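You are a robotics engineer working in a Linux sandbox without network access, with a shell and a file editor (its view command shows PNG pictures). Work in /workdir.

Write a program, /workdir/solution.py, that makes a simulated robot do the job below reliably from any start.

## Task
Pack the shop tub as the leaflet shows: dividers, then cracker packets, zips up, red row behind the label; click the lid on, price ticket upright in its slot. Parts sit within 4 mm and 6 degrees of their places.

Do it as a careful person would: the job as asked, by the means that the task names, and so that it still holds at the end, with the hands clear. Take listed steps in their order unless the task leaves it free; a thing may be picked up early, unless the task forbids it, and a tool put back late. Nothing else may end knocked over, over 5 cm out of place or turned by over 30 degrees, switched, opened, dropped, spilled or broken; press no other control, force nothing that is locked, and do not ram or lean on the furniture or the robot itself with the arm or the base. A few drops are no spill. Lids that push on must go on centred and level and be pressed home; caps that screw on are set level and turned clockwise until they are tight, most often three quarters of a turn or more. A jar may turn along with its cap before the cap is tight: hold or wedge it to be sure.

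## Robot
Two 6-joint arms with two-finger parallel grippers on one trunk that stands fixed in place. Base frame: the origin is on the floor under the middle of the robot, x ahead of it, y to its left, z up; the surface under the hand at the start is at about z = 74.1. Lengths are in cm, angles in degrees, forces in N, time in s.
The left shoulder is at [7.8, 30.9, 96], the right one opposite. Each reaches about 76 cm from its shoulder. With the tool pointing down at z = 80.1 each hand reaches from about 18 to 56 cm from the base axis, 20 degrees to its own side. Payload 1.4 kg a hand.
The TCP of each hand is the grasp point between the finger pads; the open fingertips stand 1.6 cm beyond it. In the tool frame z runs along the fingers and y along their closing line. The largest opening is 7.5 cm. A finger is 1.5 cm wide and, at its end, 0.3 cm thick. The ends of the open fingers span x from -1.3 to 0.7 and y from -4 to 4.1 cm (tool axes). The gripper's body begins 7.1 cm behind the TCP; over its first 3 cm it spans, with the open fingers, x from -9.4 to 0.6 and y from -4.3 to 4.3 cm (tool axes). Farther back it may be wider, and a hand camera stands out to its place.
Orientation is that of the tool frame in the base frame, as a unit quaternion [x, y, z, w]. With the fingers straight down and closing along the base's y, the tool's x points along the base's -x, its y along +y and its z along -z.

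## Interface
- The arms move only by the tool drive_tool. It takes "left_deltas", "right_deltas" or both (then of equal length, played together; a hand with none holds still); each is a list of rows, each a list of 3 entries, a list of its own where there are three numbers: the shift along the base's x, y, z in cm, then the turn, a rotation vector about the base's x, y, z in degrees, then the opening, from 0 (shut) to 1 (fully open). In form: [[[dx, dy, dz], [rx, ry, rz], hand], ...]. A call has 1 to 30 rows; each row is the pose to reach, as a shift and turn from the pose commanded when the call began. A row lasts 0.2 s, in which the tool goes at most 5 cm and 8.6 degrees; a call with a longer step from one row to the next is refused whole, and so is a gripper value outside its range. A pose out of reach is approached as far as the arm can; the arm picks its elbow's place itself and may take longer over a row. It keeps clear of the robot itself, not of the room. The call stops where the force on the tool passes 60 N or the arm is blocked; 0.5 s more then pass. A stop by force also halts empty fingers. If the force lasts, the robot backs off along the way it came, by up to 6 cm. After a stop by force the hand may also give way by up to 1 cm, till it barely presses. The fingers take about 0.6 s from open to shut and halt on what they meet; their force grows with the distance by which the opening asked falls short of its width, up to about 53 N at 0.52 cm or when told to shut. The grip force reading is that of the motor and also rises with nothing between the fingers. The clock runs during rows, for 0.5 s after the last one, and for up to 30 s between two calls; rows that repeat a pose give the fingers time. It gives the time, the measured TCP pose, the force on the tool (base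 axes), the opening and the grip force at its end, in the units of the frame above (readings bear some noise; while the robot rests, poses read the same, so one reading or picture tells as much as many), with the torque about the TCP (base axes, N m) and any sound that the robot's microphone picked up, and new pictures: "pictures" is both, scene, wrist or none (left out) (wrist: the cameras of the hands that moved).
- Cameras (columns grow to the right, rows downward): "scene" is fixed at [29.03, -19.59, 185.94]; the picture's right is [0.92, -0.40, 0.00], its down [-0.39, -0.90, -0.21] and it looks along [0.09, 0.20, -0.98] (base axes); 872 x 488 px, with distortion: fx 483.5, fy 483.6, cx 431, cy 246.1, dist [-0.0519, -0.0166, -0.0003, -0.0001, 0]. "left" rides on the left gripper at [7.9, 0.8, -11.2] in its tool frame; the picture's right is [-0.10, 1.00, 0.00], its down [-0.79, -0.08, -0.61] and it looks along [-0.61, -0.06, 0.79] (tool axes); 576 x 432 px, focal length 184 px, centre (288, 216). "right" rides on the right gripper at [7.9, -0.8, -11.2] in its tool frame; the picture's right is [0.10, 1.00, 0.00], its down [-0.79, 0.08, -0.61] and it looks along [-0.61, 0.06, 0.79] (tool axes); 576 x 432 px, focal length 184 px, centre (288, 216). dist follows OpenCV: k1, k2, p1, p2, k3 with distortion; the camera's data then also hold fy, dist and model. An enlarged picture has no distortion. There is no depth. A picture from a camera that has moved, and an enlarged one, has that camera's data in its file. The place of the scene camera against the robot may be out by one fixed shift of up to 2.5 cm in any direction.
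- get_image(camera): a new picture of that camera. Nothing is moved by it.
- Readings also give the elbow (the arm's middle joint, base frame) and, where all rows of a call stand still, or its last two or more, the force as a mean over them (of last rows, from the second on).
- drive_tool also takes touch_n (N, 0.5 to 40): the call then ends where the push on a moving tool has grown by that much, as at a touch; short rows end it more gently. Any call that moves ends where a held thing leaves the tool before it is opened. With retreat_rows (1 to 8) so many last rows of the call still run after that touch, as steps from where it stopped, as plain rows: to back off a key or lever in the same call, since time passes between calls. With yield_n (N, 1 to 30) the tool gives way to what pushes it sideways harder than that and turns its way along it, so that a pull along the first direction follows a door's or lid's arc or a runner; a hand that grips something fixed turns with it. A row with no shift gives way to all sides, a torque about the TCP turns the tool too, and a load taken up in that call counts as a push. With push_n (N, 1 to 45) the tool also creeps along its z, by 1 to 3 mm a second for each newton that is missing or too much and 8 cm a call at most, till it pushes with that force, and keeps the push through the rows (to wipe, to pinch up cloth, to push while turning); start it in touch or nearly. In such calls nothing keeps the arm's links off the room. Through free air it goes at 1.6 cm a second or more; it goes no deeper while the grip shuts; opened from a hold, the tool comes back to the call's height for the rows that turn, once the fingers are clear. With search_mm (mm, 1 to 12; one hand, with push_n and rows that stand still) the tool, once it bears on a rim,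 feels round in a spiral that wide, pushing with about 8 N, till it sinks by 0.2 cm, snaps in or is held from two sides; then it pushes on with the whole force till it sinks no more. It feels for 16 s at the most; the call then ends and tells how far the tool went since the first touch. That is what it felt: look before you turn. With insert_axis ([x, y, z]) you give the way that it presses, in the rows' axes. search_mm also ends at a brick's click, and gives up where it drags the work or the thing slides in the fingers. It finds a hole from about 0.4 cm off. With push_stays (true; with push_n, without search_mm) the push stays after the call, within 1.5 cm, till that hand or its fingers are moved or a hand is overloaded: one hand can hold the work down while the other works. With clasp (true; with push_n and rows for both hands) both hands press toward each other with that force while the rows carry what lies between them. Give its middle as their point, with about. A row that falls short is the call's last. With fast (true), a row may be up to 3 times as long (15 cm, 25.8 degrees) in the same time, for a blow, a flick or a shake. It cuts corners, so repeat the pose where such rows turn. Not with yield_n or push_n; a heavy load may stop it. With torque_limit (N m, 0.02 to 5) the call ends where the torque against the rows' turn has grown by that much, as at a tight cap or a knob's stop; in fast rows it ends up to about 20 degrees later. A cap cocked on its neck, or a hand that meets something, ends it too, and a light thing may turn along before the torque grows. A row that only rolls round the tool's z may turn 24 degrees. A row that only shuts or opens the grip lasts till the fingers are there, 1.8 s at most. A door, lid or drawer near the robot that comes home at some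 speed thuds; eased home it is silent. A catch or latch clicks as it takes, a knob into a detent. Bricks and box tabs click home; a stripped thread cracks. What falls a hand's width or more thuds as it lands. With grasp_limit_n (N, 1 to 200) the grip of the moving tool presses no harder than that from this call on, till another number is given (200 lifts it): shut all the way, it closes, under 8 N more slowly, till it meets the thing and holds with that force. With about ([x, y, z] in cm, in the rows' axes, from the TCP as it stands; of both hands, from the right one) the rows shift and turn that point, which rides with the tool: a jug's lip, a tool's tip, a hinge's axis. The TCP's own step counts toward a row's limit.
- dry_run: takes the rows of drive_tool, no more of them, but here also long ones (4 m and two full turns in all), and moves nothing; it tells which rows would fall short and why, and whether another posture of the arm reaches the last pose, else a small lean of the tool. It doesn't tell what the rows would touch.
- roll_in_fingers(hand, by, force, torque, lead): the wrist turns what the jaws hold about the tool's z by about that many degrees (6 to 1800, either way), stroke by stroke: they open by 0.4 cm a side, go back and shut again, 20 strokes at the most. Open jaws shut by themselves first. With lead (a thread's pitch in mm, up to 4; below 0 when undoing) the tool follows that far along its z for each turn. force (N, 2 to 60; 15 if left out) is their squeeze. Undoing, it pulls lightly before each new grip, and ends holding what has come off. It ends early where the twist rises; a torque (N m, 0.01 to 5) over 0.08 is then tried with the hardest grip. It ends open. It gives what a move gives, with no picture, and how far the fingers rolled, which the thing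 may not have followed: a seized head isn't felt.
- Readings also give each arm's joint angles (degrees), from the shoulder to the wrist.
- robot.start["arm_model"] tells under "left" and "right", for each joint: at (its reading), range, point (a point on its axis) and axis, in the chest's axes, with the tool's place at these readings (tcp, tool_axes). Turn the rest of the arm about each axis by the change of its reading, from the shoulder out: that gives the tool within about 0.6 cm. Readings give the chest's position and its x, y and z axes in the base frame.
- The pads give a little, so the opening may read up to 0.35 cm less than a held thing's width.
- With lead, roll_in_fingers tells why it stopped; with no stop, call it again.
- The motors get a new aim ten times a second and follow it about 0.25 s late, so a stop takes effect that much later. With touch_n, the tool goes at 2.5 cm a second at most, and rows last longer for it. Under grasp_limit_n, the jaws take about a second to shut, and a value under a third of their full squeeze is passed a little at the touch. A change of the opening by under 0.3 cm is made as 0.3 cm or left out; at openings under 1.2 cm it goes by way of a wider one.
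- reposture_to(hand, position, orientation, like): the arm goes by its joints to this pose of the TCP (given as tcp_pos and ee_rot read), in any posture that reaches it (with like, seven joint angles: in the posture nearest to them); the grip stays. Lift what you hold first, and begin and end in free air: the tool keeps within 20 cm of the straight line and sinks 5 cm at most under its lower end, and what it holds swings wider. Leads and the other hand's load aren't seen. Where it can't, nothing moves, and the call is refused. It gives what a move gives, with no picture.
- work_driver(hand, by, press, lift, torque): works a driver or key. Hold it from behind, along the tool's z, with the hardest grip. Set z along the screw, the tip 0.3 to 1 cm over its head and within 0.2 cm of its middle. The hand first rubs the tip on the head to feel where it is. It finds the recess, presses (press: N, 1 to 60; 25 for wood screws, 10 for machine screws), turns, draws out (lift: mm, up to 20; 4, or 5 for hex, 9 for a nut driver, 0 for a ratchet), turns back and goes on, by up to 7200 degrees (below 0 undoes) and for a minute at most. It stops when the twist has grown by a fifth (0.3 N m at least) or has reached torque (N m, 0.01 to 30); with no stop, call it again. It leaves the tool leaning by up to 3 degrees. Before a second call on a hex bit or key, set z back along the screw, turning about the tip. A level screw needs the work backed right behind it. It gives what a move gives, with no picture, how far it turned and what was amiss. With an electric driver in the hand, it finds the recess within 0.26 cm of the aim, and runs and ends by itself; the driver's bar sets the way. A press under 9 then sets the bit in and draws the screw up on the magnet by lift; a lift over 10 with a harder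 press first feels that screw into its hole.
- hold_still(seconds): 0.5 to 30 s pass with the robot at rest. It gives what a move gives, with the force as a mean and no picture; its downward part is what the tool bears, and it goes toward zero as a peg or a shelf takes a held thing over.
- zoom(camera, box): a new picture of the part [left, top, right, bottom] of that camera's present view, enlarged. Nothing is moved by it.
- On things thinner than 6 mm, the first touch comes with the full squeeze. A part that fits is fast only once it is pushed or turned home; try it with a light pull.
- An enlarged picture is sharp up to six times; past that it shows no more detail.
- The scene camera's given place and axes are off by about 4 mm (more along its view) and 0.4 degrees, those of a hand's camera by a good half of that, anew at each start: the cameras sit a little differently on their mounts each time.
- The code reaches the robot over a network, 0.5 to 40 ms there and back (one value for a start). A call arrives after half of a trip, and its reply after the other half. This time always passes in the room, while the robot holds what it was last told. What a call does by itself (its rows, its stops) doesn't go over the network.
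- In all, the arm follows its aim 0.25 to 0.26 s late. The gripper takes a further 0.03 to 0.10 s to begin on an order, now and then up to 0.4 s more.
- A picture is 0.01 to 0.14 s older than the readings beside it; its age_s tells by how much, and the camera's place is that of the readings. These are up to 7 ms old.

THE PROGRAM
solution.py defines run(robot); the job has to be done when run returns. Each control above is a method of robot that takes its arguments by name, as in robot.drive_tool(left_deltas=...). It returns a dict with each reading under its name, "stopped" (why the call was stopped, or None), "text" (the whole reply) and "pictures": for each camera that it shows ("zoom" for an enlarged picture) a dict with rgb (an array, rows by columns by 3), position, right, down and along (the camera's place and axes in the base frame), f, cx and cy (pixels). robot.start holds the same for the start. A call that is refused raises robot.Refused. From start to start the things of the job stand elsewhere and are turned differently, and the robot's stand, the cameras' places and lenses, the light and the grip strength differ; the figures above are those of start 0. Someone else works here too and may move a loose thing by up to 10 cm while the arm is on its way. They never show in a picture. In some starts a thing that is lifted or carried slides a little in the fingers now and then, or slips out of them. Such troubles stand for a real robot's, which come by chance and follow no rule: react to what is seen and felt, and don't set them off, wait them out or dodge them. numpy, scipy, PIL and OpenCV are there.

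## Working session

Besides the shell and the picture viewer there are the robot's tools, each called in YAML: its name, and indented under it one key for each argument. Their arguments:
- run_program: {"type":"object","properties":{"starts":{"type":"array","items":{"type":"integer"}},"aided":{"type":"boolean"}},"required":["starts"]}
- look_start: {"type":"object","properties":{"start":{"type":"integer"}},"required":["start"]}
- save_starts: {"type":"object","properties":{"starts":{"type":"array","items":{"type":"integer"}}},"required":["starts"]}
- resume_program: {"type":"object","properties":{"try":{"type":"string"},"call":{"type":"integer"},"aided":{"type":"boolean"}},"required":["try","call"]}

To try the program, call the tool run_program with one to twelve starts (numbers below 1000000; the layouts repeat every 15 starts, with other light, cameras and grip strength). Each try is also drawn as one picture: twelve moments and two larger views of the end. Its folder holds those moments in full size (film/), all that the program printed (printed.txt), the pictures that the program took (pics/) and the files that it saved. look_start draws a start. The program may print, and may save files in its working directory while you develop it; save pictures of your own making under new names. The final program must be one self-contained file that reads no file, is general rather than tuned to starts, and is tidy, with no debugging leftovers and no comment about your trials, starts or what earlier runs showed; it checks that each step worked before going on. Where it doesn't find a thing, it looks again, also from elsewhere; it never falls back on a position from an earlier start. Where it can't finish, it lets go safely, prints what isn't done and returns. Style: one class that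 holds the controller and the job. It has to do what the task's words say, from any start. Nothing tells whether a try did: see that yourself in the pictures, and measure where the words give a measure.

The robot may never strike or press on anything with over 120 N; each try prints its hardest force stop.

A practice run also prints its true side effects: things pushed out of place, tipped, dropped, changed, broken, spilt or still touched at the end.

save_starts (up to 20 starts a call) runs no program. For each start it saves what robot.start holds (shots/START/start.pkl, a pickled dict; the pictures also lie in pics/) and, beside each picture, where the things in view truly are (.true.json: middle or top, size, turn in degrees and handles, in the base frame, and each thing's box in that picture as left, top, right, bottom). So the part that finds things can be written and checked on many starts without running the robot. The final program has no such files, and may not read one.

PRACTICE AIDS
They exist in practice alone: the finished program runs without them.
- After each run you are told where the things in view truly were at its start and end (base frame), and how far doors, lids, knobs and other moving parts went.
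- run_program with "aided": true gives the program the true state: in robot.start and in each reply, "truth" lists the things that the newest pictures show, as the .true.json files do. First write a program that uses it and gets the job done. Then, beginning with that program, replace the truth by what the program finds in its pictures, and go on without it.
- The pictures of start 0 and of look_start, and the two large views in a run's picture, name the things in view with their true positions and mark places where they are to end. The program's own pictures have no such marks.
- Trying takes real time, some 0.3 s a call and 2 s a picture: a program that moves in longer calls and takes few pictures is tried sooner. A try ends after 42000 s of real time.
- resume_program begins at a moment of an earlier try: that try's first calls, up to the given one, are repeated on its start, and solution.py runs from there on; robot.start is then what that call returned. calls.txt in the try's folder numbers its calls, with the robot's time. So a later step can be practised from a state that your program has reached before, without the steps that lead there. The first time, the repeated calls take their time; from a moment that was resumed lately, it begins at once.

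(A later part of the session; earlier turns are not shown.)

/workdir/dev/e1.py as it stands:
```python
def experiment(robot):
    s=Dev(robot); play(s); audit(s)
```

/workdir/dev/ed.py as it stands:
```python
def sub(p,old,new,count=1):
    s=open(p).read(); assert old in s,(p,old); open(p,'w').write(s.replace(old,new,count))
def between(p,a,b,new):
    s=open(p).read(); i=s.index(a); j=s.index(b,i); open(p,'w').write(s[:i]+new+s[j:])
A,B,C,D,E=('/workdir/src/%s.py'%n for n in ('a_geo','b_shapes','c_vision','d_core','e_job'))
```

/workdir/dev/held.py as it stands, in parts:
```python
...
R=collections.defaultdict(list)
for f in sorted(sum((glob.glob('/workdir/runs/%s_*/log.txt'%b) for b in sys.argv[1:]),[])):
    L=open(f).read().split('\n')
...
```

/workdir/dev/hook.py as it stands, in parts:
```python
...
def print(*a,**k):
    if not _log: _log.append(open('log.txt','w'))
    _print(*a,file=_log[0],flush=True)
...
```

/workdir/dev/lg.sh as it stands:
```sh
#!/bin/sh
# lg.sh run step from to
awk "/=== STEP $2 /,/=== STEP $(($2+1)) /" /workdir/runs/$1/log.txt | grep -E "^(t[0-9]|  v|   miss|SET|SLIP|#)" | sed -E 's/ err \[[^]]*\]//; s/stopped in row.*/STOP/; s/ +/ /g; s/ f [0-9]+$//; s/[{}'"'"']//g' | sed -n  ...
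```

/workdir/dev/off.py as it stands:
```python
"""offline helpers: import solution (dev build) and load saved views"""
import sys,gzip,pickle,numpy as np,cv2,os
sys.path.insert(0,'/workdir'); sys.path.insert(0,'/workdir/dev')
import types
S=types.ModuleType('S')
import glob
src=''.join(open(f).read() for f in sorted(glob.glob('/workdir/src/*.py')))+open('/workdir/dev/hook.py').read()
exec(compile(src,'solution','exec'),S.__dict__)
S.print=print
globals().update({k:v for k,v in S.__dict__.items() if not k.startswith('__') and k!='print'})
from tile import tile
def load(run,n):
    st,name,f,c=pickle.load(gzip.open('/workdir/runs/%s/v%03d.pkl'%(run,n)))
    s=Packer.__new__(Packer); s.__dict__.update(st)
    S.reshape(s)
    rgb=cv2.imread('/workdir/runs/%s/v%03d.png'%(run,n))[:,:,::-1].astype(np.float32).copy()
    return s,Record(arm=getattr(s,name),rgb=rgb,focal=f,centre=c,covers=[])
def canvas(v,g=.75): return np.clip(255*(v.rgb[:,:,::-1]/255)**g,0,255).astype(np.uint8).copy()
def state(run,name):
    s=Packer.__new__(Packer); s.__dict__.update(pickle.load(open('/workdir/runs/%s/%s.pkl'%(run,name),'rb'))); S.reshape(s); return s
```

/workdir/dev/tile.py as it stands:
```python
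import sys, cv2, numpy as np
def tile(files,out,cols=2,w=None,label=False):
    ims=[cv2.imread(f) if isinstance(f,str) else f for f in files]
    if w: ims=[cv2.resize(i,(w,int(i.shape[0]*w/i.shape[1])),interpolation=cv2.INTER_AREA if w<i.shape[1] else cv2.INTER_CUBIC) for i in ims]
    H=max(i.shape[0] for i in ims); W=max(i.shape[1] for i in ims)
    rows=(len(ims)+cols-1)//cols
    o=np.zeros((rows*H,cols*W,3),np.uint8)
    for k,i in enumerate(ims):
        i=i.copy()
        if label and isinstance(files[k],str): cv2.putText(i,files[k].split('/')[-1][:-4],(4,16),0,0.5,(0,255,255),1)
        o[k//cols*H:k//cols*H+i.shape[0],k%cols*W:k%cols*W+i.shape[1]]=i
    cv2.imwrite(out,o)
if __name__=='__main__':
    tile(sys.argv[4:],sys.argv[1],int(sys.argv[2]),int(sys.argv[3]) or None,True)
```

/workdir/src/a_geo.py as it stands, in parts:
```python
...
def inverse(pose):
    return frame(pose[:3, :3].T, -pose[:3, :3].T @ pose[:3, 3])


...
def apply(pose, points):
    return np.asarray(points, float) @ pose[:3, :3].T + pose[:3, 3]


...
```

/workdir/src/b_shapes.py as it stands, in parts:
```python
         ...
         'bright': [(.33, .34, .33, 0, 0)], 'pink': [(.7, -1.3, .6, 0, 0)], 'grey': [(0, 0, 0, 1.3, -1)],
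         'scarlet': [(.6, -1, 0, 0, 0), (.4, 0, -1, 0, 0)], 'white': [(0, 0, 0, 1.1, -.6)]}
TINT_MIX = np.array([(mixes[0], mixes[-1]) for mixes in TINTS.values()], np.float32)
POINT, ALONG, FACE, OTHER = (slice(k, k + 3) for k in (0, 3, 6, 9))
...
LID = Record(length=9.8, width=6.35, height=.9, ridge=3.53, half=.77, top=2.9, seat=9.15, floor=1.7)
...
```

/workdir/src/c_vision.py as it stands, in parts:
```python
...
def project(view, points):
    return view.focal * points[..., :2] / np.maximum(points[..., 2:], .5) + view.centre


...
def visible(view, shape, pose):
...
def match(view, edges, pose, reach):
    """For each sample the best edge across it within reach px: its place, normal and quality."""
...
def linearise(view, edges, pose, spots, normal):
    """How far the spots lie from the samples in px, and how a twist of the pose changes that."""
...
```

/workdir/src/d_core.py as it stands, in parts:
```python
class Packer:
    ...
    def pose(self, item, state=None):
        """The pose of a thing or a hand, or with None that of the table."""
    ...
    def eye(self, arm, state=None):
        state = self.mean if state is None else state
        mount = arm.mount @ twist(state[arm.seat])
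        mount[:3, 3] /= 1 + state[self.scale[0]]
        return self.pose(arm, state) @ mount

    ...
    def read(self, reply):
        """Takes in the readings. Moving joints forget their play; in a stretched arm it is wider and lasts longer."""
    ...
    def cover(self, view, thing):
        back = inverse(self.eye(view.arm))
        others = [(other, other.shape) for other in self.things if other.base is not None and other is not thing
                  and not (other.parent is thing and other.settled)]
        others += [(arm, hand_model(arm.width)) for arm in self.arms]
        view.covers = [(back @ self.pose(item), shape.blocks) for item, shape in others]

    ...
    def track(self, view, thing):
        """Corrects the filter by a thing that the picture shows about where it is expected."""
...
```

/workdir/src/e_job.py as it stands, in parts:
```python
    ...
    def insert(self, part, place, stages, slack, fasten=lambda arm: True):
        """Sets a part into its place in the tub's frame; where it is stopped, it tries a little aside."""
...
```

View /tmp/a.png

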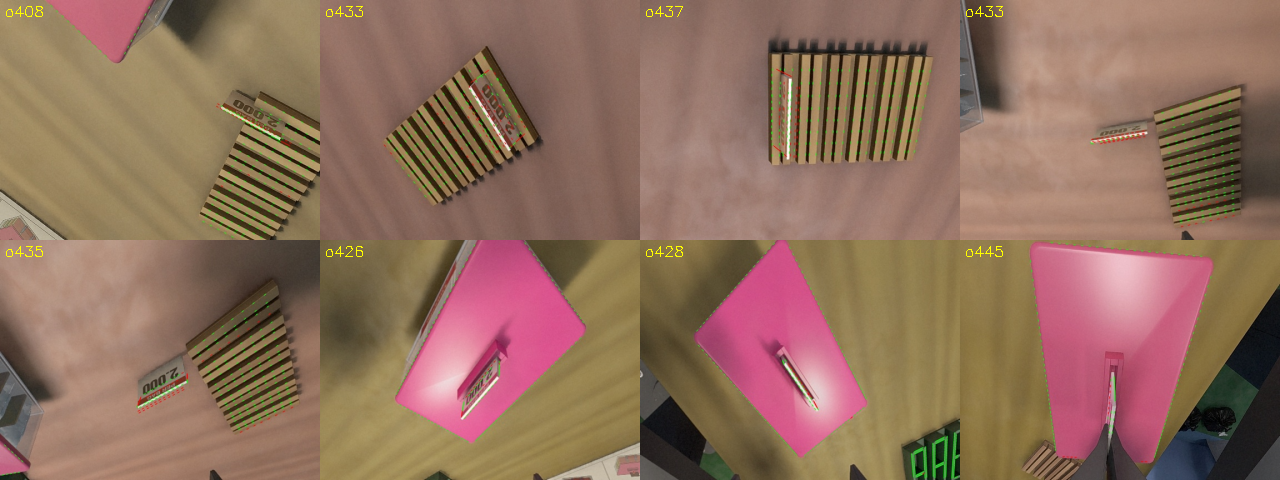

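```bash
cd /workdir; cat dev/t_h2.py; for a in 94 95 98 99 100 102 103 104 108; do grep -E "made out ticket" runs/063_start$a/log.txt | head -2 | awk -v a=$a '{printf "%s:%s ",a,$6}'; done; grep -l "made out ticket" runs/05[2-8]*/log.txt | tr '\n' ' '; grep -h "made out ticket" runs/057*/log.txt | cut -c1-80
```

```text
import sys,time; sys.path.insert(0,'/workdir/dev')
from off import *
def loadhunt(a):
    run,n=a.split(':'); st,part,middle,extent,views=pickle.load(open('/workdir/runs/%s/hunt%03d.pkl'%(run if '_' in run else '052_start'+run,int(n)),'rb'))
    s=Packer.__new__(Packer); s.__dict__.update(st); reshape(s)
    for v in views: v.rgb=v.rgb.astype(np.float32)
    return s,part,middle,extent,views
def one(a):
    s,part,middle,extent,views=loadhunt(a)
    t=time.time(); b=s.make_out(views,part,middle,extent); mid=lambda p:apply(p,part.hull.mean(1)); i=[x is b for x in s.fits].index(True)
    print(a,part.name[:8],'%.0fs'%(time.time()-t),mid(b.pose).round(1),'yaw %.0f tilt %.0f'%(heading(b.pose),np.degrees(np.arccos(b.pose[2,2]))),'n %.0f sc %.2f M %.2f'%(b.agreed,b.score,b.merit),'rank',i,'flip %.2f'%s.fits[i^1].merit,
       'next %.2f'%max([x.merit for x in s.fits if np.linalg.norm(mid(x.pose)-mid(b.pose))>2],default=0),flush=True)
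    row=[]
    for v in views[::2]:
        im=canvas(v); c=project(v,apply(inverse(v.eye),mid(b.pose))); draw(im,v,part.shape,inverse(v.eye)@b.pose); row.append(cv2.getRectSubPix(im,(200,170),tuple(c.astype(float))))
    cv2.putText(row[0],a[-6:],(3,18),0,.6,(0,255,255),2); return row+[row[0]*0]*(4-len(row))
if __name__=='__main__':
    from multiprocessing import Pool
    cv2.setNumThreads(1)
    tile(sum(Pool(2).map(one,sys.argv[1:],1),[]),'/tmp/a.png',8)
94:399 94:407 95:419 95:427 98:342 98:350 99:390 99:398 100:432 100:438 102:444 102:450 103:430 103:438 104:423 104:429 108:420 108:428 runs/052_start65/log.txt runs/052_start66/log.txt runs/052_start68/log.txt runs/052_start71/log.txt runs/052_start75/log.txt runs/057_start66/log.txt # made out ticket v 379 [40.2  3.4 84.2] yaw -71 tilt 90 M 1.03 flip 0.31 next 0
# made out ticket v 387 [40.2  3.4 84.1] yaw -72 tilt 90 M 0.93 flip 0.65 next 0
# made out ticket v 404 [48.5  4.4 76.7] yaw 170 tilt 96 M 0.48 flip 0.39 next 0
# made out ticket v 410 [48.6  4.1 74.9] yaw -1 tilt 92 M 0.51 flip 0.29 next 0.
# made out ticket v 416 [47.3  4.1 74.2] yaw -179 tilt 90 M 1.02 flip 0.57 next 
# made out ticket v 424 [47.5  3.8 74.1] yaw 0 tilt 92 M 0.83 flip 0.51 next 0.5
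# made out ticket v 435 [47.2  4.  74.4] yaw 0 tilt 94 M 1.11 flip 0.39 next 0.5
# made out ticket v 443 [47.3  4.  74.2] yaw 1 tilt 91 M 1.12 flip 0.63 next 0.2
# made out ticket v 454 [48.7  4.3 74.3] yaw 2 tilt 90 M 1.16 flip 0.27 next 0.6
# made out ticket v 462 [48.7  4.1 74.3] yaw 3 tilt 90 M 1.00 flip 0.35 next 0.3
```

```bash
cd /workdir; cat > /tmp/p.py <<'EOF'
import sys; sys.path.insert(0,'/workdir/dev')
from ed import *
sub(B,"'white': [(0, 0, 0, 1.1, -.6)]}","'white': [(0, 0, 0, 1.3, -.9), (0, 0, 0, 1.5, -1.5)]}")
EOF
python3 /tmp/p.py; echo "063_start94:399 063_start95:427 063_start99:398 063_start100:438 063_start102:450 063_start103:438 063_start104:429 063_start108:428 057_start66:387 057_start66:424" > dev/tickets.txt; timeout 570 python3 dev/t_h2.py $(cat dev/tickets.txt) | sed 's/_start//; s/ticket//' | cut -c1-110
```

```text
06395:427  28s [32.7 16.9 74.3] yaw 135 tilt 89 n 491 sc 0.68 M 0.95 rank 0 flip 0.49 next 0.19
06394:399  33s [37.3  8.7 76.3] yaw 166 tilt 131 n 287 sc 0.43 M 0.56 rank 8 flip 0.52 next 0.54
06399:398  23s [41.7 12.1 76. ] yaw -125 tilt 91 n 458 sc 0.72 M 1.00 rank 5 flip 0.65 next 0.37
063100:438  19s [39.8 32.8 80.1] yaw -94 tilt 42 n 171 sc 0.30 M 0.47 rank 6 flip 0.37 next 0.46
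063102:450  18s [36.6 -0.9 87.2] yaw 89 tilt 3 n 314 sc 0.65 M 0.98 rank 4 flip 0.49 next 0.40
063103:438  23s [41.3 26.  76.4] yaw -72 tilt 0 n 485 sc 0.67 M 1.00 rank 8 flip 0.53 next 0.38
063104:429  17s [34.2 -0.1 87.4] yaw -90 tilt 173 n 227 sc 0.56 M 0.73 rank 1 flip 0.66 next 0.41
063108:428  23s [42.3 34.  75.6] yaw -119 tilt 118 n 486 sc 0.74 M 1.00 rank 10 flip 0.30 next 0.33
05766:387  21s [40.2  3.4 84.1] yaw -72 tilt 90 n 462 sc 0.67 M 0.94 rank 0 flip 0.66 next 0.31
05766:424  26s [48.   4.2 75.6] yaw 174 tilt 97 n 184 sc 0.38 M 0.52 rank 7 flip 0.17 next 0.38
```

```bash
cd /workdir; sh dev/lg.sh 063_start95 21 | awk '/t2292.4/{p=1} p' | grep -vE "ticket" | sed -n 18,44p | cut -c1-84; cd runs;  python3 ../dev/tile.py /tmp/a.png 3 400 063_start95/o454.jpg 063_start95/o455.jpg 063_start95/o456.jpg
```

```text
 miss [ 0.26 0.1 -0.02 -0.61 0.36 0.16] own [-0.09 -0.13 0.04 -0.61 1.95 1.65]
t2319.5 r [34.37 -0.14 91.72] w 0.1 F [-0.6 -1.1 -1. ] touch_n: 8 snap
 v444 l track tub ok sc 1.00 n 108 sur 0.4 d [-0.01 -0.02 0. -0. 0.01 -0.01]
 v445 r JOLT tub ok sc 0.94 n 93 sur 0.4 d [ 0.26 -0. -0.01 -0.01 -0.01 0.21]
 miss [-0.22 0.11 0.17 0.08 0.2 -0.03] own [-0.1 -0.13 0.06 -0.64 2.01 1.68]
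t2321.6 r [34.21 -0.36 90.62] w 0.1 F [-0.1 -1.2 -0.5] touch_n: 8 snap
 v446 l JOLT tub ok sc 1.00 n 109 sur 0.4 d [-0.26 -0.01 0.01 -0. 0.01 -0.26]
 v447 r JOLT tub ok sc 0.95 n 94 sur 0.8 d [ 0.26 -0.06 -0.04 -0.03 -0.02 0.2 ]
 miss [ 0.05 -0.06 -0.03 -0.09 0.01 0.1 ] own [-0.1 -0.14 0.06 -0.67 2.17 1.73]
t2323.8 r [34.3 -0.25 90.82] w 0.1 F [-0.3 -0.6 -0.2] touch_n: 8 snap
 v448 l JOLT tub ok sc 1.00 n 108 sur 0.4 d [-0.24 0.06 0. -0. 0.01 -0.2 ]
 v449 r JOLT tub ok sc 0.95 n 94 sur 0.4 d [0.22 0.02 0.01 0. 0.02 0.35]
 miss [-0.06 0.01 0.13 0.27 0.11 0.11] own [-0.09 -0.14 0.07 -0.67 2.14 1.72]
t2326.7 r [34.34 -0.4 90.33] w 0.1 F [ 0.1 -0.6 0.1] touch_n: 8 STOP
 v450 l JOLT tub ok sc 1.00 n 109 sur 0.3 d [-0.19 0. 0. 0. 0.01 -0.36]
 v451 r JOLT tub ok sc 0.95 n 90 sur 0.8 d [ 0.35 0.08 -0. -0. -0.01 0. ]
 miss [ 0.01 -0.04 0.74 0.48 -0.5 0.43] own [-0.08 -0.14 0.07 -0.66 2.15 1.74]
t2328.7 r [34.46 -0.28 91.58] w 0.1 F [-1.4 -0.4 -0.5] snap
t2332.7 l [ 15.04 12.08 104.09] w 1.26 F [ 0.3 -0.3 0. ] snap
t2334.4 r [34.25 -0.47 92. ] w 0.1 F [0.9 1.1 1.6] snap
 v452 l track tub ok sc 0.79 n 81 sur 1.2 d [-0.02 0.16 0. -0.02 -0.06 0.27]
t2336.1 r [34.61 -0.11 91.66] w 0.1 F [1. 1.4 0.2] touch_n: 8 snap
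 v453 l track tub ok sc 0.78 n 80 sur 0.3 d [ 0.01 0.01 -0.02 -0.03 -0.02 0. ]
 v454 r track tub ok sc 0.90 n 94 sur 0.4 d [-0.02 0.08 -0.02 0.07 0.04 -0.04]
 miss [ 0.04 0.12 0.03 0.49 -0.43 0.04] own [ 0.35 -0.07 0.01 -0.15 0.41 1.6 ]
t2338.5 r [34.46 -0.16 90.8 ] w 0.1 F [0.2 1.2 0.3] touch_n: 8 snap
 v455 l track tub ok sc 0.77 n 79 sur 0.1 d [ 0. 0. -0.01 -0.01 -0.01 0. ]
```

View /tmp/a.png

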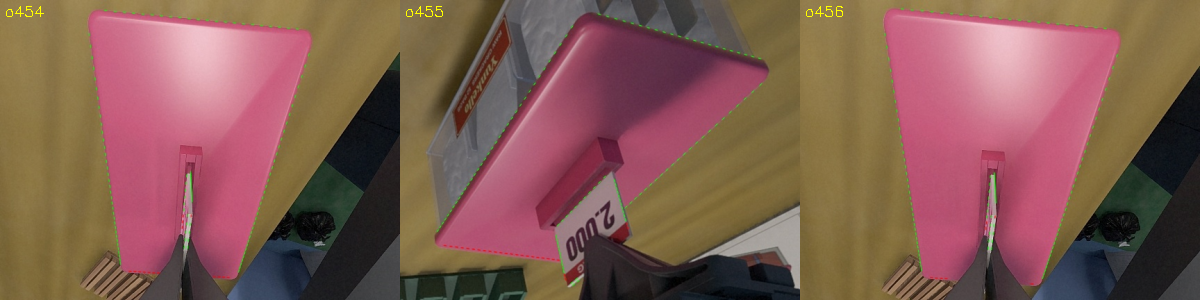

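```bash
cd /workdir/dev; cat > t_slot.py <<'EOF'
from off import *
import re
def ticket_views(batches):
    out=[]
    for f in sorted(sum((glob.glob('/workdir/runs/%s_*/log.txt'%b) for b in batches),[])):
        t=open(f).read()
        if 'STEP 21' not in t: continue
        t=t[t.index('STEP 21'):].split('STEP 22')[0]
        m=re.findall(r'  v(\d+) \w \w+ ticket[^\n]*\n   miss',t)
        if len(m)>2: out.append((f.split('/')[-2],[int(k) for k in m],t.count('stopped in row')))
    return out
if __name__=='__main__':
    ims=[]
    for run,ns,stops in ticket_views(['049','063']):
        print(run[:3]+run[9:],len(ns),end='; ')
        s,v=load(run,ns[0]); s.track(v,s.tub)
        u,w=np.meshgrid(np.linspace(-4.2,4.2,252),np.linspace(-1.3,1.3,78))
        x=project(v,apply(inverse(s.eye(v.arm))@s.pose(s.tub),np.dstack([u,w,u*0+LID.seat+LID.top]))).astype(np.float32)
        im=cv2.remap(canvas(v),x,None,cv2.INTER_CUBIC)
        for k in (-3,3): cv2.line(im,(int(126+30*k),0),(int(126+30*k),8),(0,255,0),1)
        cv2.line(im,(0,39),(8,39),(0,255,0),1); ims.append(im)
    ims+=[ims[0]*0]*(-len(ims)%4)
    cv2.imwrite('/tmp/a.png',np.vstack([np.hstack(ims[k:k+4]) for k in range(0,len(ims),4)]))
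EOF
python3 t_slot.py
```

```text
04953 7; 04954 10; 04956 6; 04958 22; 04959 9; 04960 31; 04961 6; 04962 6; 04963 29; 04964 12; 063108 18; 06395 116; 06398 4; 06399 27; 
```

View /tmp/a.png

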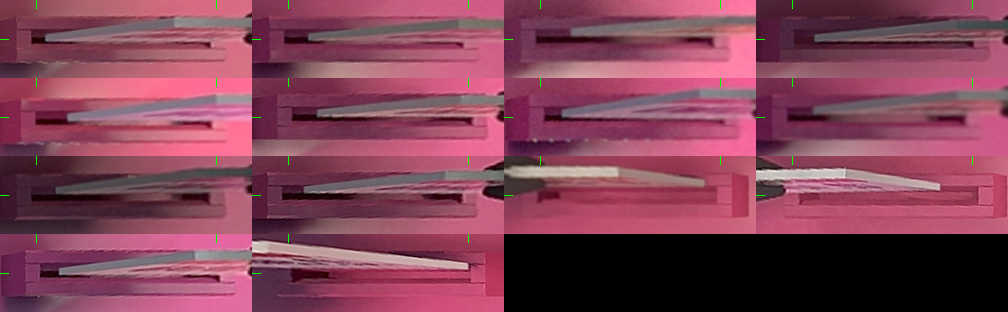

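```bash
cd /workdir; grep -h "audit shop tub lid" runs/049*/log.txt runs/063*/log.txt | sed -E 's/.*\[(.*)\].*/\1/' | awk '$3>-.5&&$3<.5{printf "%s ",$3}'; echo; grep -h "audit price" runs/049*/log.txt runs/063*/log.txt | sed -E 's/.*\[(.*)\] yaw (.*) tilt/\1/' | awk '$3>-.5&&$3<.5{printf "(%s %s t%d) ",$1,$3,$4}'; echo; cd dev; cat > t_lid.py <<'EOF'
from t_slot import *
# residuals (cm, outward +) of each lid side in the own and the other view
for run,ns,stops in ticket_views(['049','063']):
    out=[]
    for n in (ns[0]-1,ns[0]):
        s,v=load(run,n); z0=s.pose(s.tub)[2,3]-74; s.track(v,s.tub); P=inverse(s.eye(v.arm))@s.pose(s.tub); s.cover(v,s.tub)
        e=visible(v,s.tub.shape,P); x,nm,q=match(v,e,P,8); m,_,sc=linearise(v,e,P,x,nm); r=-m/sc; eye=inverse(P)[:3,3]
        p=e[:,POINT]; side=np.where(np.abs(e[:,3])>.5,2+(p[:,1]*eye[1]<0),0+(p[:,0]*eye[0]<0))
        out.append('%s eye %s res %s'%(v.arm.name[0],eye.round(0),np.array([np.median(r[side==k]) for k in range(4)])))
    print(run[9:],'z %.2f'%z0,*out)
EOF
python3 t_lid.py | sed -E 's/ +/ /g; s/\. / /g; s/ eye//g; s/ res//g'
```

```text
-0.19 -0.19 -0.09 -0.15 -0.09 -0.13 -0.17 -0.26 -0.17 
(-0. -0.12 t3) (0. -0.09 t0) (0. -0.17 t0) (0. -0.12 t0) (0. -0.11 t0) (-0.1 -0.13 t0) (-0.1 -0.06 t0) (-0.1 -0.05 t0) (0.1 -0.16 t0) (0. -0.06 t0) (0.1 -0.11 t3) (0.1 -0.11 t7) (0.1 -0.16 t0) (0. -0.14 t0) (0. -0.12 t0) 
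53 z 0.07 r [ 32 -20 35.] [ 0 -0 0 0.] l [-10 1 27.] [ 0.14 0.01 -0.01 -0.01]
54 z 0.02 r [ 31 -20 35.] [ 0 -0.01 0 0 ] l [-11 1 27.] [ 0.03 0.01 0 -0.01]
56 z 0.01 r [ 33 -22 35.] [ 0 -0.02 0.01 0.01] l [-11 1 27.] [ 0.14 -0.01 -0.01 -0.01]
58 z 0.01 r [ 32 -18 35.] [-0.01 -0.01 0.01 0.01] l [-11 1 27.] [ 0.02 0.18 -0 -0.02]
59 z 0.09 r [ 32 -20 35.] [0.01 0.01 0 0 ] l [-11 1 27.] [ 0.01 0 -0 -0.19]
60 z -0.02 r [ 33 -19 35.] [-0 -0.02 0.01 0.01] l [-11 1 27.] [ 0.01 0.24 0 -0.01]
61 z 0.05 r [ 32 -20 35.] [ 0 -0 0 0.] l [-11 1 27.] [0.01 0.24 0 0 ]
62 z 0.06 r [ 32 -20 35.] [ 0 -0 0 0.] l [-11 1 27.] [ 0.07 0 0 -0.01]
63 z 0.14 r [ 34 -19 35.] [ 0 -0.05 0.01 0.01] l [-11 1 26.] [-0.01 0.01 -0 -0.07]
64 z 0.01 r [ 32 -21 35.] [ 0 -0.02 0.01 0.01] l [-11 1 27.] [ 0.05 0 0 -0.01]
108 z 0.16 l [-32 -18 35.] [ 0 -0.01 0 0 ] r [ 9 0 29.] [ 0 0.17 -0 -0.01]
95 z -0.10 l [-33 -17 35.] [-0 -0 0 0.01] r [ 8 0 29.] [-0.01 -0.09 0 -0.01]
98 z -0.03 r [ 31 -20 35.] [ 0.01 -0 0.01 0.01] l [-10 1 27.] [-0 0.23 -0 -0 ]
99 z -0.17 l [-34 -19 35.] [ 0.19 -0.01 0.01 0.01] r [12 1 24.] [ nan 0 0 -0.01]
numpy/_core/fromnumeric.py:3860: RuntimeWarning: Mean of empty slice.
  return _methods._mean(a, axis=axis, dtype=dtype,
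numpy/_core/_methods.py:144: RuntimeWarning: invalid value encountered in scalar divide
  ret = ret.dtype.type(ret / rcount)
```

```bash
cd /workdir; ls; wc -l src/*.py; cat build.sh; ls dev; ls runs 2>/dev/null | tail -20
```

```text
build.sh
dev
pics
runs
shots
solution.py
src
src_bak10
src_bak9
start0
   135 src/a_geo.py
   172 src/b_shapes.py
   303 src/c_vision.py
   448 src/d_core.py
   825 src/e_job.py
    16 src/z_end.py
  1899 total
#!/bin/sh
# ./build.sh        -> final program;  ./build.sh dev/e1.py -> with dev hooks
cd /workdir
if [ -n "$1" ]; then cat src/*.py dev/hook.py "$1" > solution.py; else cat src/*.py > solution.py; fi
python3 -m pyflakes solution.py 2>/dev/null | head; python3 -c "import ast;ast.parse(open('solution.py').read())"
a.png
aud.py
aud2.py
b.png
ba.py
ba2.py
drop.py
e0.py
e1.py
e2.py
e3.py
e4.py
e5.py
ed.py
final_060.py
held.py
hook.py
kin049.pkl
lands.py
lay.png
lay.py
layouts.pkl
lg.sh
lib0.py
meas.py
off.py
pat.py
pk.pkl
pkdata.py
pkeval.py
pkfit.py
pkviews.py
poses6.pkl
poses6b.pkl
poses8.pkl
rack.png
reach.py
rec.sh
sheet.png
sheet.py
src_ctx2
src_ctx3
src_ctx5
src_ctx6
stats.py
t.png
t.py
t1.py
t2.py
t3.py
t4.py
t_h2.py
t_hunt.py
t_lid.py
t_links.py
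t_p.py
t_post.py
t_s.py
t_show.py
t_slot.py
tickets.txt
tile.py
tinteval.py
tray.png
tub.png
vis0.py
zoomfit.py
059_start88
059_start89
060_start90
060_start91
060_start92
060_start93
061_start83
062_start86
063_start100
063_start101
063_start102
063_start103
063_start104
063_start108
063_start94
063_start95
063_start96
063_start97
063_start98
063_start99
```

```bash
cd /workdir; cat src/a_geo.py src/b_shapes.py
```

```text
"""Packs the shop tub: dividers, cracker packets, lid and price ticket.

Every thing is an edge model that is fitted to the hand cameras' pictures. One Kalman filter holds
the places of the things together with the arms' hidden errors, so each look also calibrates the
arm that took it. Lengths are in cm at the things' nominal size; their common scale is estimated.
"""
from contextlib import suppress
from functools import partial
from itertools import product
from types import SimpleNamespace as Record

import cv2
import numpy as np
from scipy.ndimage import gaussian_filter, gaussian_filter1d, map_coordinates
from scipy.optimize import linear_sum_assignment
from scipy.spatial import ConvexHull
from scipy.spatial.distance import cdist
from scipy.spatial.transform import Rotation

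U, V, W = np.eye(3)
ZERO = np.zeros(3)
DEG = np.pi / 180
ORIGIN = np.array([45., 0., 74.])
JOINTS, BENT = [0, 1, 3, 4, 5, 6], 55
OPEN, EMPTY, TIP, TIP_CORNERS = 7.5, .025, 1.6, np.array([-1.3, .7])
SWING = np.arange(-42, 43, 6)
SIDE_POST, FRONT_POST = (28, 25, 106, -34, 42), (15, 12, 104, -70, 30)


# ---------------------------------------------------------------- geometry

def frame(rotation=np.eye(3), position=ZERO):
    pose = np.eye(4)
    pose[:3, :3], pose[:3, 3] = rotation, position
    return pose


def inverse(pose):
    return frame(pose[:3, :3].T, -pose[:3, :3].T @ pose[:3, 3])


def rotation(vector):
    return cv2.Rodrigues(np.asarray(vector, float))[0]


def turn_vector(matrix):
    sine = (matrix - matrix.T)[[2, 0, 1], [1, 2, 0]] / 2
    if np.trace(matrix) < 2.9:
        return cv2.Rodrigues(np.ascontiguousarray(matrix))[0].ravel()
    return sine * (1 + sine @ sine / 6)


def twist(six):
    return frame(rotation(six[3:]), six[:3])


def untwist(pose):
    return np.r_[pose[:3, 3], turn_vector(pose[:3, :3])]


def shift(x=0., y=0., z=0.):
    return frame(position=(x, y, z))


def turn(axis, degrees):
    return frame(rotation(axis * degrees * DEG))


def apply(pose, points):
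    return np.asarray(points, float) @ pose[:3, :3].T + pose[:3, 3]


def heading(pose):
    return np.arctan2(pose[1, 0], pose[0, 0]) / DEG


def blend(start, end, part):
    six = untwist(inverse(start) @ end)
    return start @ twist(six * part)


def from_quaternion(q):
    q = np.array(q, float) / np.linalg.norm(q)
    sine = np.linalg.norm(q[:3])
    return rotation(q[:3] / max(sine, 1e-9) * 2 * np.arctan2(sine, q[3]))


def tool(yaw=0., pitch=0., roll=0.):
    """Fingers down, camera behind; pitch leans them away from the camera, roll to its left."""
    return turn(W, yaw) @ turn(U, roll) @ turn(V, -pitch) @ frame(np.diag([-1., 1., -1.]))


def sigmas(length, angle):
    return np.r_[np.broadcast_to(length, 3), np.broadcast_to(angle, 3) * DEG]


def on_table(x=0., y=0.):
    return shift(x, y, ORIGIN[2])


def box_points(box, spacing=2.5):
    """A lattice over a box that is given as three (low, high) pairs."""
    axes = [np.linspace(low, high, 2 + int((high - low) / spacing)) for low, high in box]
    return np.stack(np.meshgrid(*axes), -1).reshape(-1, 3)


def forward(chain, joints, jacobian=False):
    pose, axes, points = np.eye(4), [], []
    for axis, point, angle in zip(chain.axes, chain.points, (joints - chain.zero) * DEG):
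        axes.append(pose[:3, :3] @ axis)
        points.append(pose[:3, :3] @ point + pose[:3, 3])
        about = rotation(axis * angle)
        pose = pose @ frame(about, point - about @ point)
    pose = pose @ chain.tool
    if not jacobian:
        return pose
    return pose, np.vstack([np.cross(axes, pose[:3, 3] - points).T, np.transpose(axes)])


def solve_joints(chain, target, joints, limits):
    """The joints nearest to the target pose, and the miss in cm."""
    weight = np.array([1, 1, 1, 20, 20, 20.])
    for _ in range(40):
        pose, jacobian = forward(chain, joints, True)
        miss = weight * np.r_[target[:3, 3] - pose[:3, 3], turn_vector(target[:3, :3] @ pose[:3, :3].T)]
        if np.linalg.norm(miss) < .003:
            break
        jacobian = jacobian * weight[:, None]
        step = np.linalg.solve(jacobian.T @ jacobian + .3 * np.eye(6), jacobian.T @ miss) / DEG
        moved = np.clip(joints + step * min(1, 25 / np.abs(step).max()), *limits.T)
        if np.abs(moved - joints).max() < .002:
            break
        joints = moved
    return joints, np.linalg.norm(miss)


# ---------------------------------------------------------------- edge models
# A thing's axes: u along its length, v across (the tub's label faces -v), w up from its foot.

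# A tint mixes red, green, blue, and the least and the greatest of the three. Yellow has two mixes,
# as it may lie before a darker ground or before a paler yellow.
TINTS = {'green': [(-1, 1, 0, 0, 0)], 'blue': [(-1, 0, 1, 0, 0)], 'red': [(1, -1, 0, 0, 0)],
         'yellow': [(.7, .5, -1, 0, 0), (.4, .4, -1.5, 0, 0)], 'pale': [(-.2, .2, 1, 0, 0)],
         'bright': [(.33, .34, .33, 0, 0)], 'pink': [(.7, -1.3, .6, 0, 0)], 'grey': [(0, 0, 0, 1.3, -1)],
         'scarlet': [(.6, -1, 0, 0, 0), (.4, 0, -1, 0, 0)], 'white': [(0, 0, 0, 1.3, -.9), (0, 0, 0, 1.5, -1.5)]}
TINT_MIX = np.array([(mixes[0], mixes[-1]) for mixes in TINTS.values()], np.float32)
POINT, ALONG, FACE, OTHER = (slice(k, k + 3) for k in (0, 3, 6, 9))
TINT, BAR, WEIGHT, RADIUS, ROUGH = range(12, 17)

TUB = Record(length=9.44, width=5.98, height=9.64, floor=.32, groove=3.02, row=2.91, cell=6.17)
PLATE = Record(long=9.085, short=5.615, height=5.3, half=.1)
PACKET = Record(width=2.7, half=1.01, height=8.48,
                skin=[(2.76, .03, 8.38), (2.63, .03, -.16), (2.08, .41, -.05), (0, .48, -.04), (2.17, .72, 1.15),
                      (2.06, .84, 4.49), (0, .96, 1.37), (0, 1., 5.12), (1.63, .99, 3.4)])
SKIN = ConvexHull([(end * u, side * v, w) for u, v, w in PACKET.skin for end in (-1, 1) for side in (-1, 1)])
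TRAY = Record(pitch=6.85, row=4.81, foot=.585, height=3.44)
RACK = Record(pitch=2.5, foot=.585, height=1.73, length=4.13)
TICKET = Record(width=2.92, height=4.83, band=3.87)
LID = Record(length=9.8, width=6.35, height=.9, ridge=3.53, half=.77, top=2.9, seat=9.15, floor=1.7)
NEAR_SITE = on_table(34, 0) @ turn(W, -90)
COLOURS = {'red': (.07, .0), 'orange': (.05, -.04), 'green': (-.03, -.05), 'white': (0, 0)}


def edge(start, end, face, tint, other=ZERO, bar=0., weight=1., radius=0., rough=.05, step=.5):
    """Samples of an edge whose tint falls toward face; with other, only where it is an outline."""
    start, end = np.array(start, float), np.array(end, float)
    length = np.linalg.norm(end - start)
    count = max(1, round(length / step))
    points = start + (end - start) * ((np.arange(count) + .5) / count)[:, None]
    rest = np.r_[(end - start) / length, face, other, list(TINTS).index(tint), bar, weight, radius, rough]
    return np.c_[points, np.tile(rest, (count, 1))]


def model(edges=(), blocks=(), convex=False, panes=()):
    """Edge samples, blocks (u0, u1, v0, v1, w0, w1) that hide what lies behind, and panes that do not."""
    blocks, panes = (np.sort(np.array(boxes, float).reshape(-1, 3, 2), axis=2) for boxes in (blocks, panes))
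    return Record(edges=np.vstack([np.zeros((0, 17)), *edges]), blocks=blocks, inner=blocks[:0] if convex else blocks,
                  solids=np.vstack([blocks, panes]))


def placed(shape, pose, panes=()):
    edges = shape.edges.copy()
    edges[:, POINT] = apply(pose, edges[:, POINT])
    for part in (ALONG, FACE, OTHER):
        edges[:, part] = edges[:, part] @ pose[:3, :3].T
    return model([edges], apply(pose, shape.blocks.transpose(0, 2, 1)).transpose(0, 2, 1), not len(shape.inner), panes)


def joined(*shapes):
    return model([shape.edges for shape in shapes], np.vstack([shape.blocks for shape in shapes]))


def plate_model(length, height, tint, tops, bottoms, notches=(), upright=True):
    """Of an upright plate the top shows as a lit bar; else it is an outline like the other sides."""
    half, edges = PLATE.half, []
    for side in (-1, 1):
        v = side * half
        edges += [edge((a, 0, height), (b, 0, height), side * V, tint, radius=.085) if upright
                  else edge((a, v, height), (b, v, height), W, tint, side * V) for a, b in tops]
        edges += [edge((a, v, 0), (b, v, 0), -W, tint, side * V, weight=.6) for a, b in bottoms]
        for end in (-1, 1):
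            edges.append(edge((end * length, v, .5), (end * length, v, height - .5), end * U, tint, side * V, step=.3))
            edges += [edge((u - end * .15, v, low), (u - end * .15, v, high), end * U, tint, side * V, weight=.5)
                      for u, low, high in notches]
    return model(edges, [(-length, length, -half, half, 0, height)])


def long_model(upright=True):
    return plate_model(PLATE.long, PLATE.height, 'yellow', [(-8.7, 8.7)], [(-8.6, -3.6), (-2.4, 2.4), (3.6, 8.6)],
                       [(u, .5, 2.5) for u in (-TUB.groove, TUB.groove)], upright)


def short_model(upright=True):
    return plate_model(PLATE.short, PLATE.height, 'blue', [(-5.3, -3.4), (-2.4, -.5), (.5, 2.4), (3.4, 5.3)],
                       [(-5.2, 5.2)], [(u, 2.9, 4.8) for u in (-TUB.row, 0, TUB.row)], upright)


def ticket_model(upright=True):
    """Where it lies anyhow, its red band and its price tell which way up it is."""
    width, height, band = TICKET.width, TICKET.height, TICKET.band
    card = plate_model(width, height, 'pale', [(-2.7, 2.7)], [(-2.7, 2.7)])
    edges = [plate_model(width, band, 'white', [], [(-2.7, 2.7)]).edges]
    for v in (-PLATE.half, PLATE.half):
        edges += [edge((-u, v, w), (u, v, w), face, tint, rough=.08) for u, w, face, tint in
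                  ((2.7, height, W, 'scarlet'), (2.7, band, W, 'white'), (2.1, 3.36, -W, 'bright'), (2.1, 1.7, W, 'bright'))]
    return card if upright else model(edges, card.blocks)


def rack_model():
    edges, blocks = [], []
    for slot in range(-3, 3):
        for side in (-1, 1):
            near, far = (slot * RACK.pitch + side * v for v in (.165, .853))
            blocks.append((-RACK.length, RACK.length, near, far, 0, RACK.height))
            edges += [edge((-3.8, v, RACK.height), (3.8, v, RACK.height), face, 'bright', weight=.3, step=.9)
                      for v, face in ((near, -side * V), (far, side * V))]
    return model(edges, blocks)


def tray_model():
    length, outer, inner, top, edges, blocks = 10.42, 1.617, 1.139, TRAY.height, [], []
    for row in range(4):
        v = (row - 1.5) * TRAY.row
        for side in (-1, 1):
            edges.append(edge((-length, v + side * outer, top), (length, v + side * outer, top), side * V, 'green',
                              step=.7))
            edges += [edge((u - 2.9, v + side * inner, top), (u + 2.9, v + side * inner, top), -side * V, 'green',
                           step=.7) for u in (-TRAY.pitch, 0, TRAY.pitch)]
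            edges += [edge((side * u, v - 1, top), (side * u, v + 1, top), side * face, 'green', step=.3)
                      for u, face in ((3.08, -U), (3.70, U), (9.82, -U), (length, U))]
            blocks += [(-length, length, v + side * inner, v + side * outer, 0, top),
                       (side * 9.82, side * length, v - outer, v + outer, 0, top)]
    return model(edges, blocks, panes=[(-length, length, -8.85, 8.85, 0, top)])


def packet_model():
    """A pillow: wherever its skin turns away from the eye, it shows greyer than what lies behind."""
    width, half, height = PACKET.width, PACKET.half, PACKET.height
    edges = []
    for face, corners in enumerate(SKIN.simplices):
        for k, other in enumerate(SKIN.neighbors[face]):
            normals, (start, end) = SKIN.equations[[face, other], :3], SKIN.points[np.delete(corners, k)]
            over_hollow = abs(start[1] - end[1]) > .1 and max(start[2], end[2]) > 7
            if face < other and normals[0] @ normals[1] < .999 and not over_hollow:
                edges.append(edge(start, end, normals[0], 'grey', normals[1], rough=.09, step=.35))
    edges += [edge((u, 0, 7.2), (u, 0, 8.3), np.sign(u) * U, 'grey', np.sign(v) * V, rough=.09, step=.3)
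              for u, v, _ in SKIN.points[:4]]
    return model(edges, [(-2.2, 2.2, -half, half, 0, 6.4), (-width, width, -.4, .4, 0, height)], True)


def tub_model():
    length, width, edges, walls = 9.33, 5.845, [], []
    for side in (-1, 1):
        for w, weight in ((9.546, 1.), (.15, .5)):
            edges.append(edge((-9, side * width, w), (9, side * width, w), V, 'pale', bar=.2, weight=weight))
            edges.append(edge((side * length, -5.5, w), (side * length, 5.5, w), U, 'pale', bar=.2, weight=weight))
        edges.append(edge((side * 4.18, -6, 1.2), (side * 4.18, -6, 3.5), side * U, 'red', step=.3))
        edges.append(edge((-3.9, -6, 2.35 + side * 1.45), (3.9, -6, 2.35 + side * 1.45), side * W, 'red'))
        walls += [(-length, length, side * width - .12, side * width + .12, 0, TUB.height),
                  (side * length - .12, side * length + .12, -width, width, 0, TUB.height)]
    floor = -length, length, -width, width, 0, TUB.floor
    return model(edges, [(-4.1, 4.1, -5.97, -5.87, 1., 3.7)], panes=[floor, *walls])


def lid_model():
    radius, edges = .35, []
    length, width = LID.length - radius, LID.width - radius
    for side in (-1, 1):
        for w, face in ((LID.height - radius, W), (radius, -W)):
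            edges.append(edge((-9, side * width, w), (9, side * width, w), side * V, 'pink', face, radius=radius))
            edges.append(edge((side * length, -5.6, w), (side * length, 5.6, w), side * U, 'pink', face, radius=radius))
    return model(edges, [(-LID.length, LID.length, -LID.width, LID.width, 0, LID.height),
                         (-LID.ridge, LID.ridge, -LID.half, LID.half, LID.height, LID.top)], True)


def hand_model(opening):
    levels = [(1.7, .4, -1.6, .45), (.4, -.9, -2.7, .7), (-.9, -2.4, -3.9, 1.25), (-2.4, -4, -5.2, 1.8),
              (-4, -5.6, -6.5, 2.4)]
    blocks = [(back, .75, side * (opening / 2 - .05), side * (opening / 2 + thick), low, high)
              for low, high, back, thick in levels for side in (-1, 1)]
    return model([], blocks + [(-9.4, .8, -5.5, 5.5, -20, -5.6)])



def hand_points(opening, spacing=2.5):
    boxes = [*hand_model(opening).blocks[:-1], ((-9.4, .8), (-5, 5), (-12, -7)), ((5.5, 10), (-3, 3), (-14, -9.9))]
    return np.vstack([box_points(box, spacing) for box in boxes])
```

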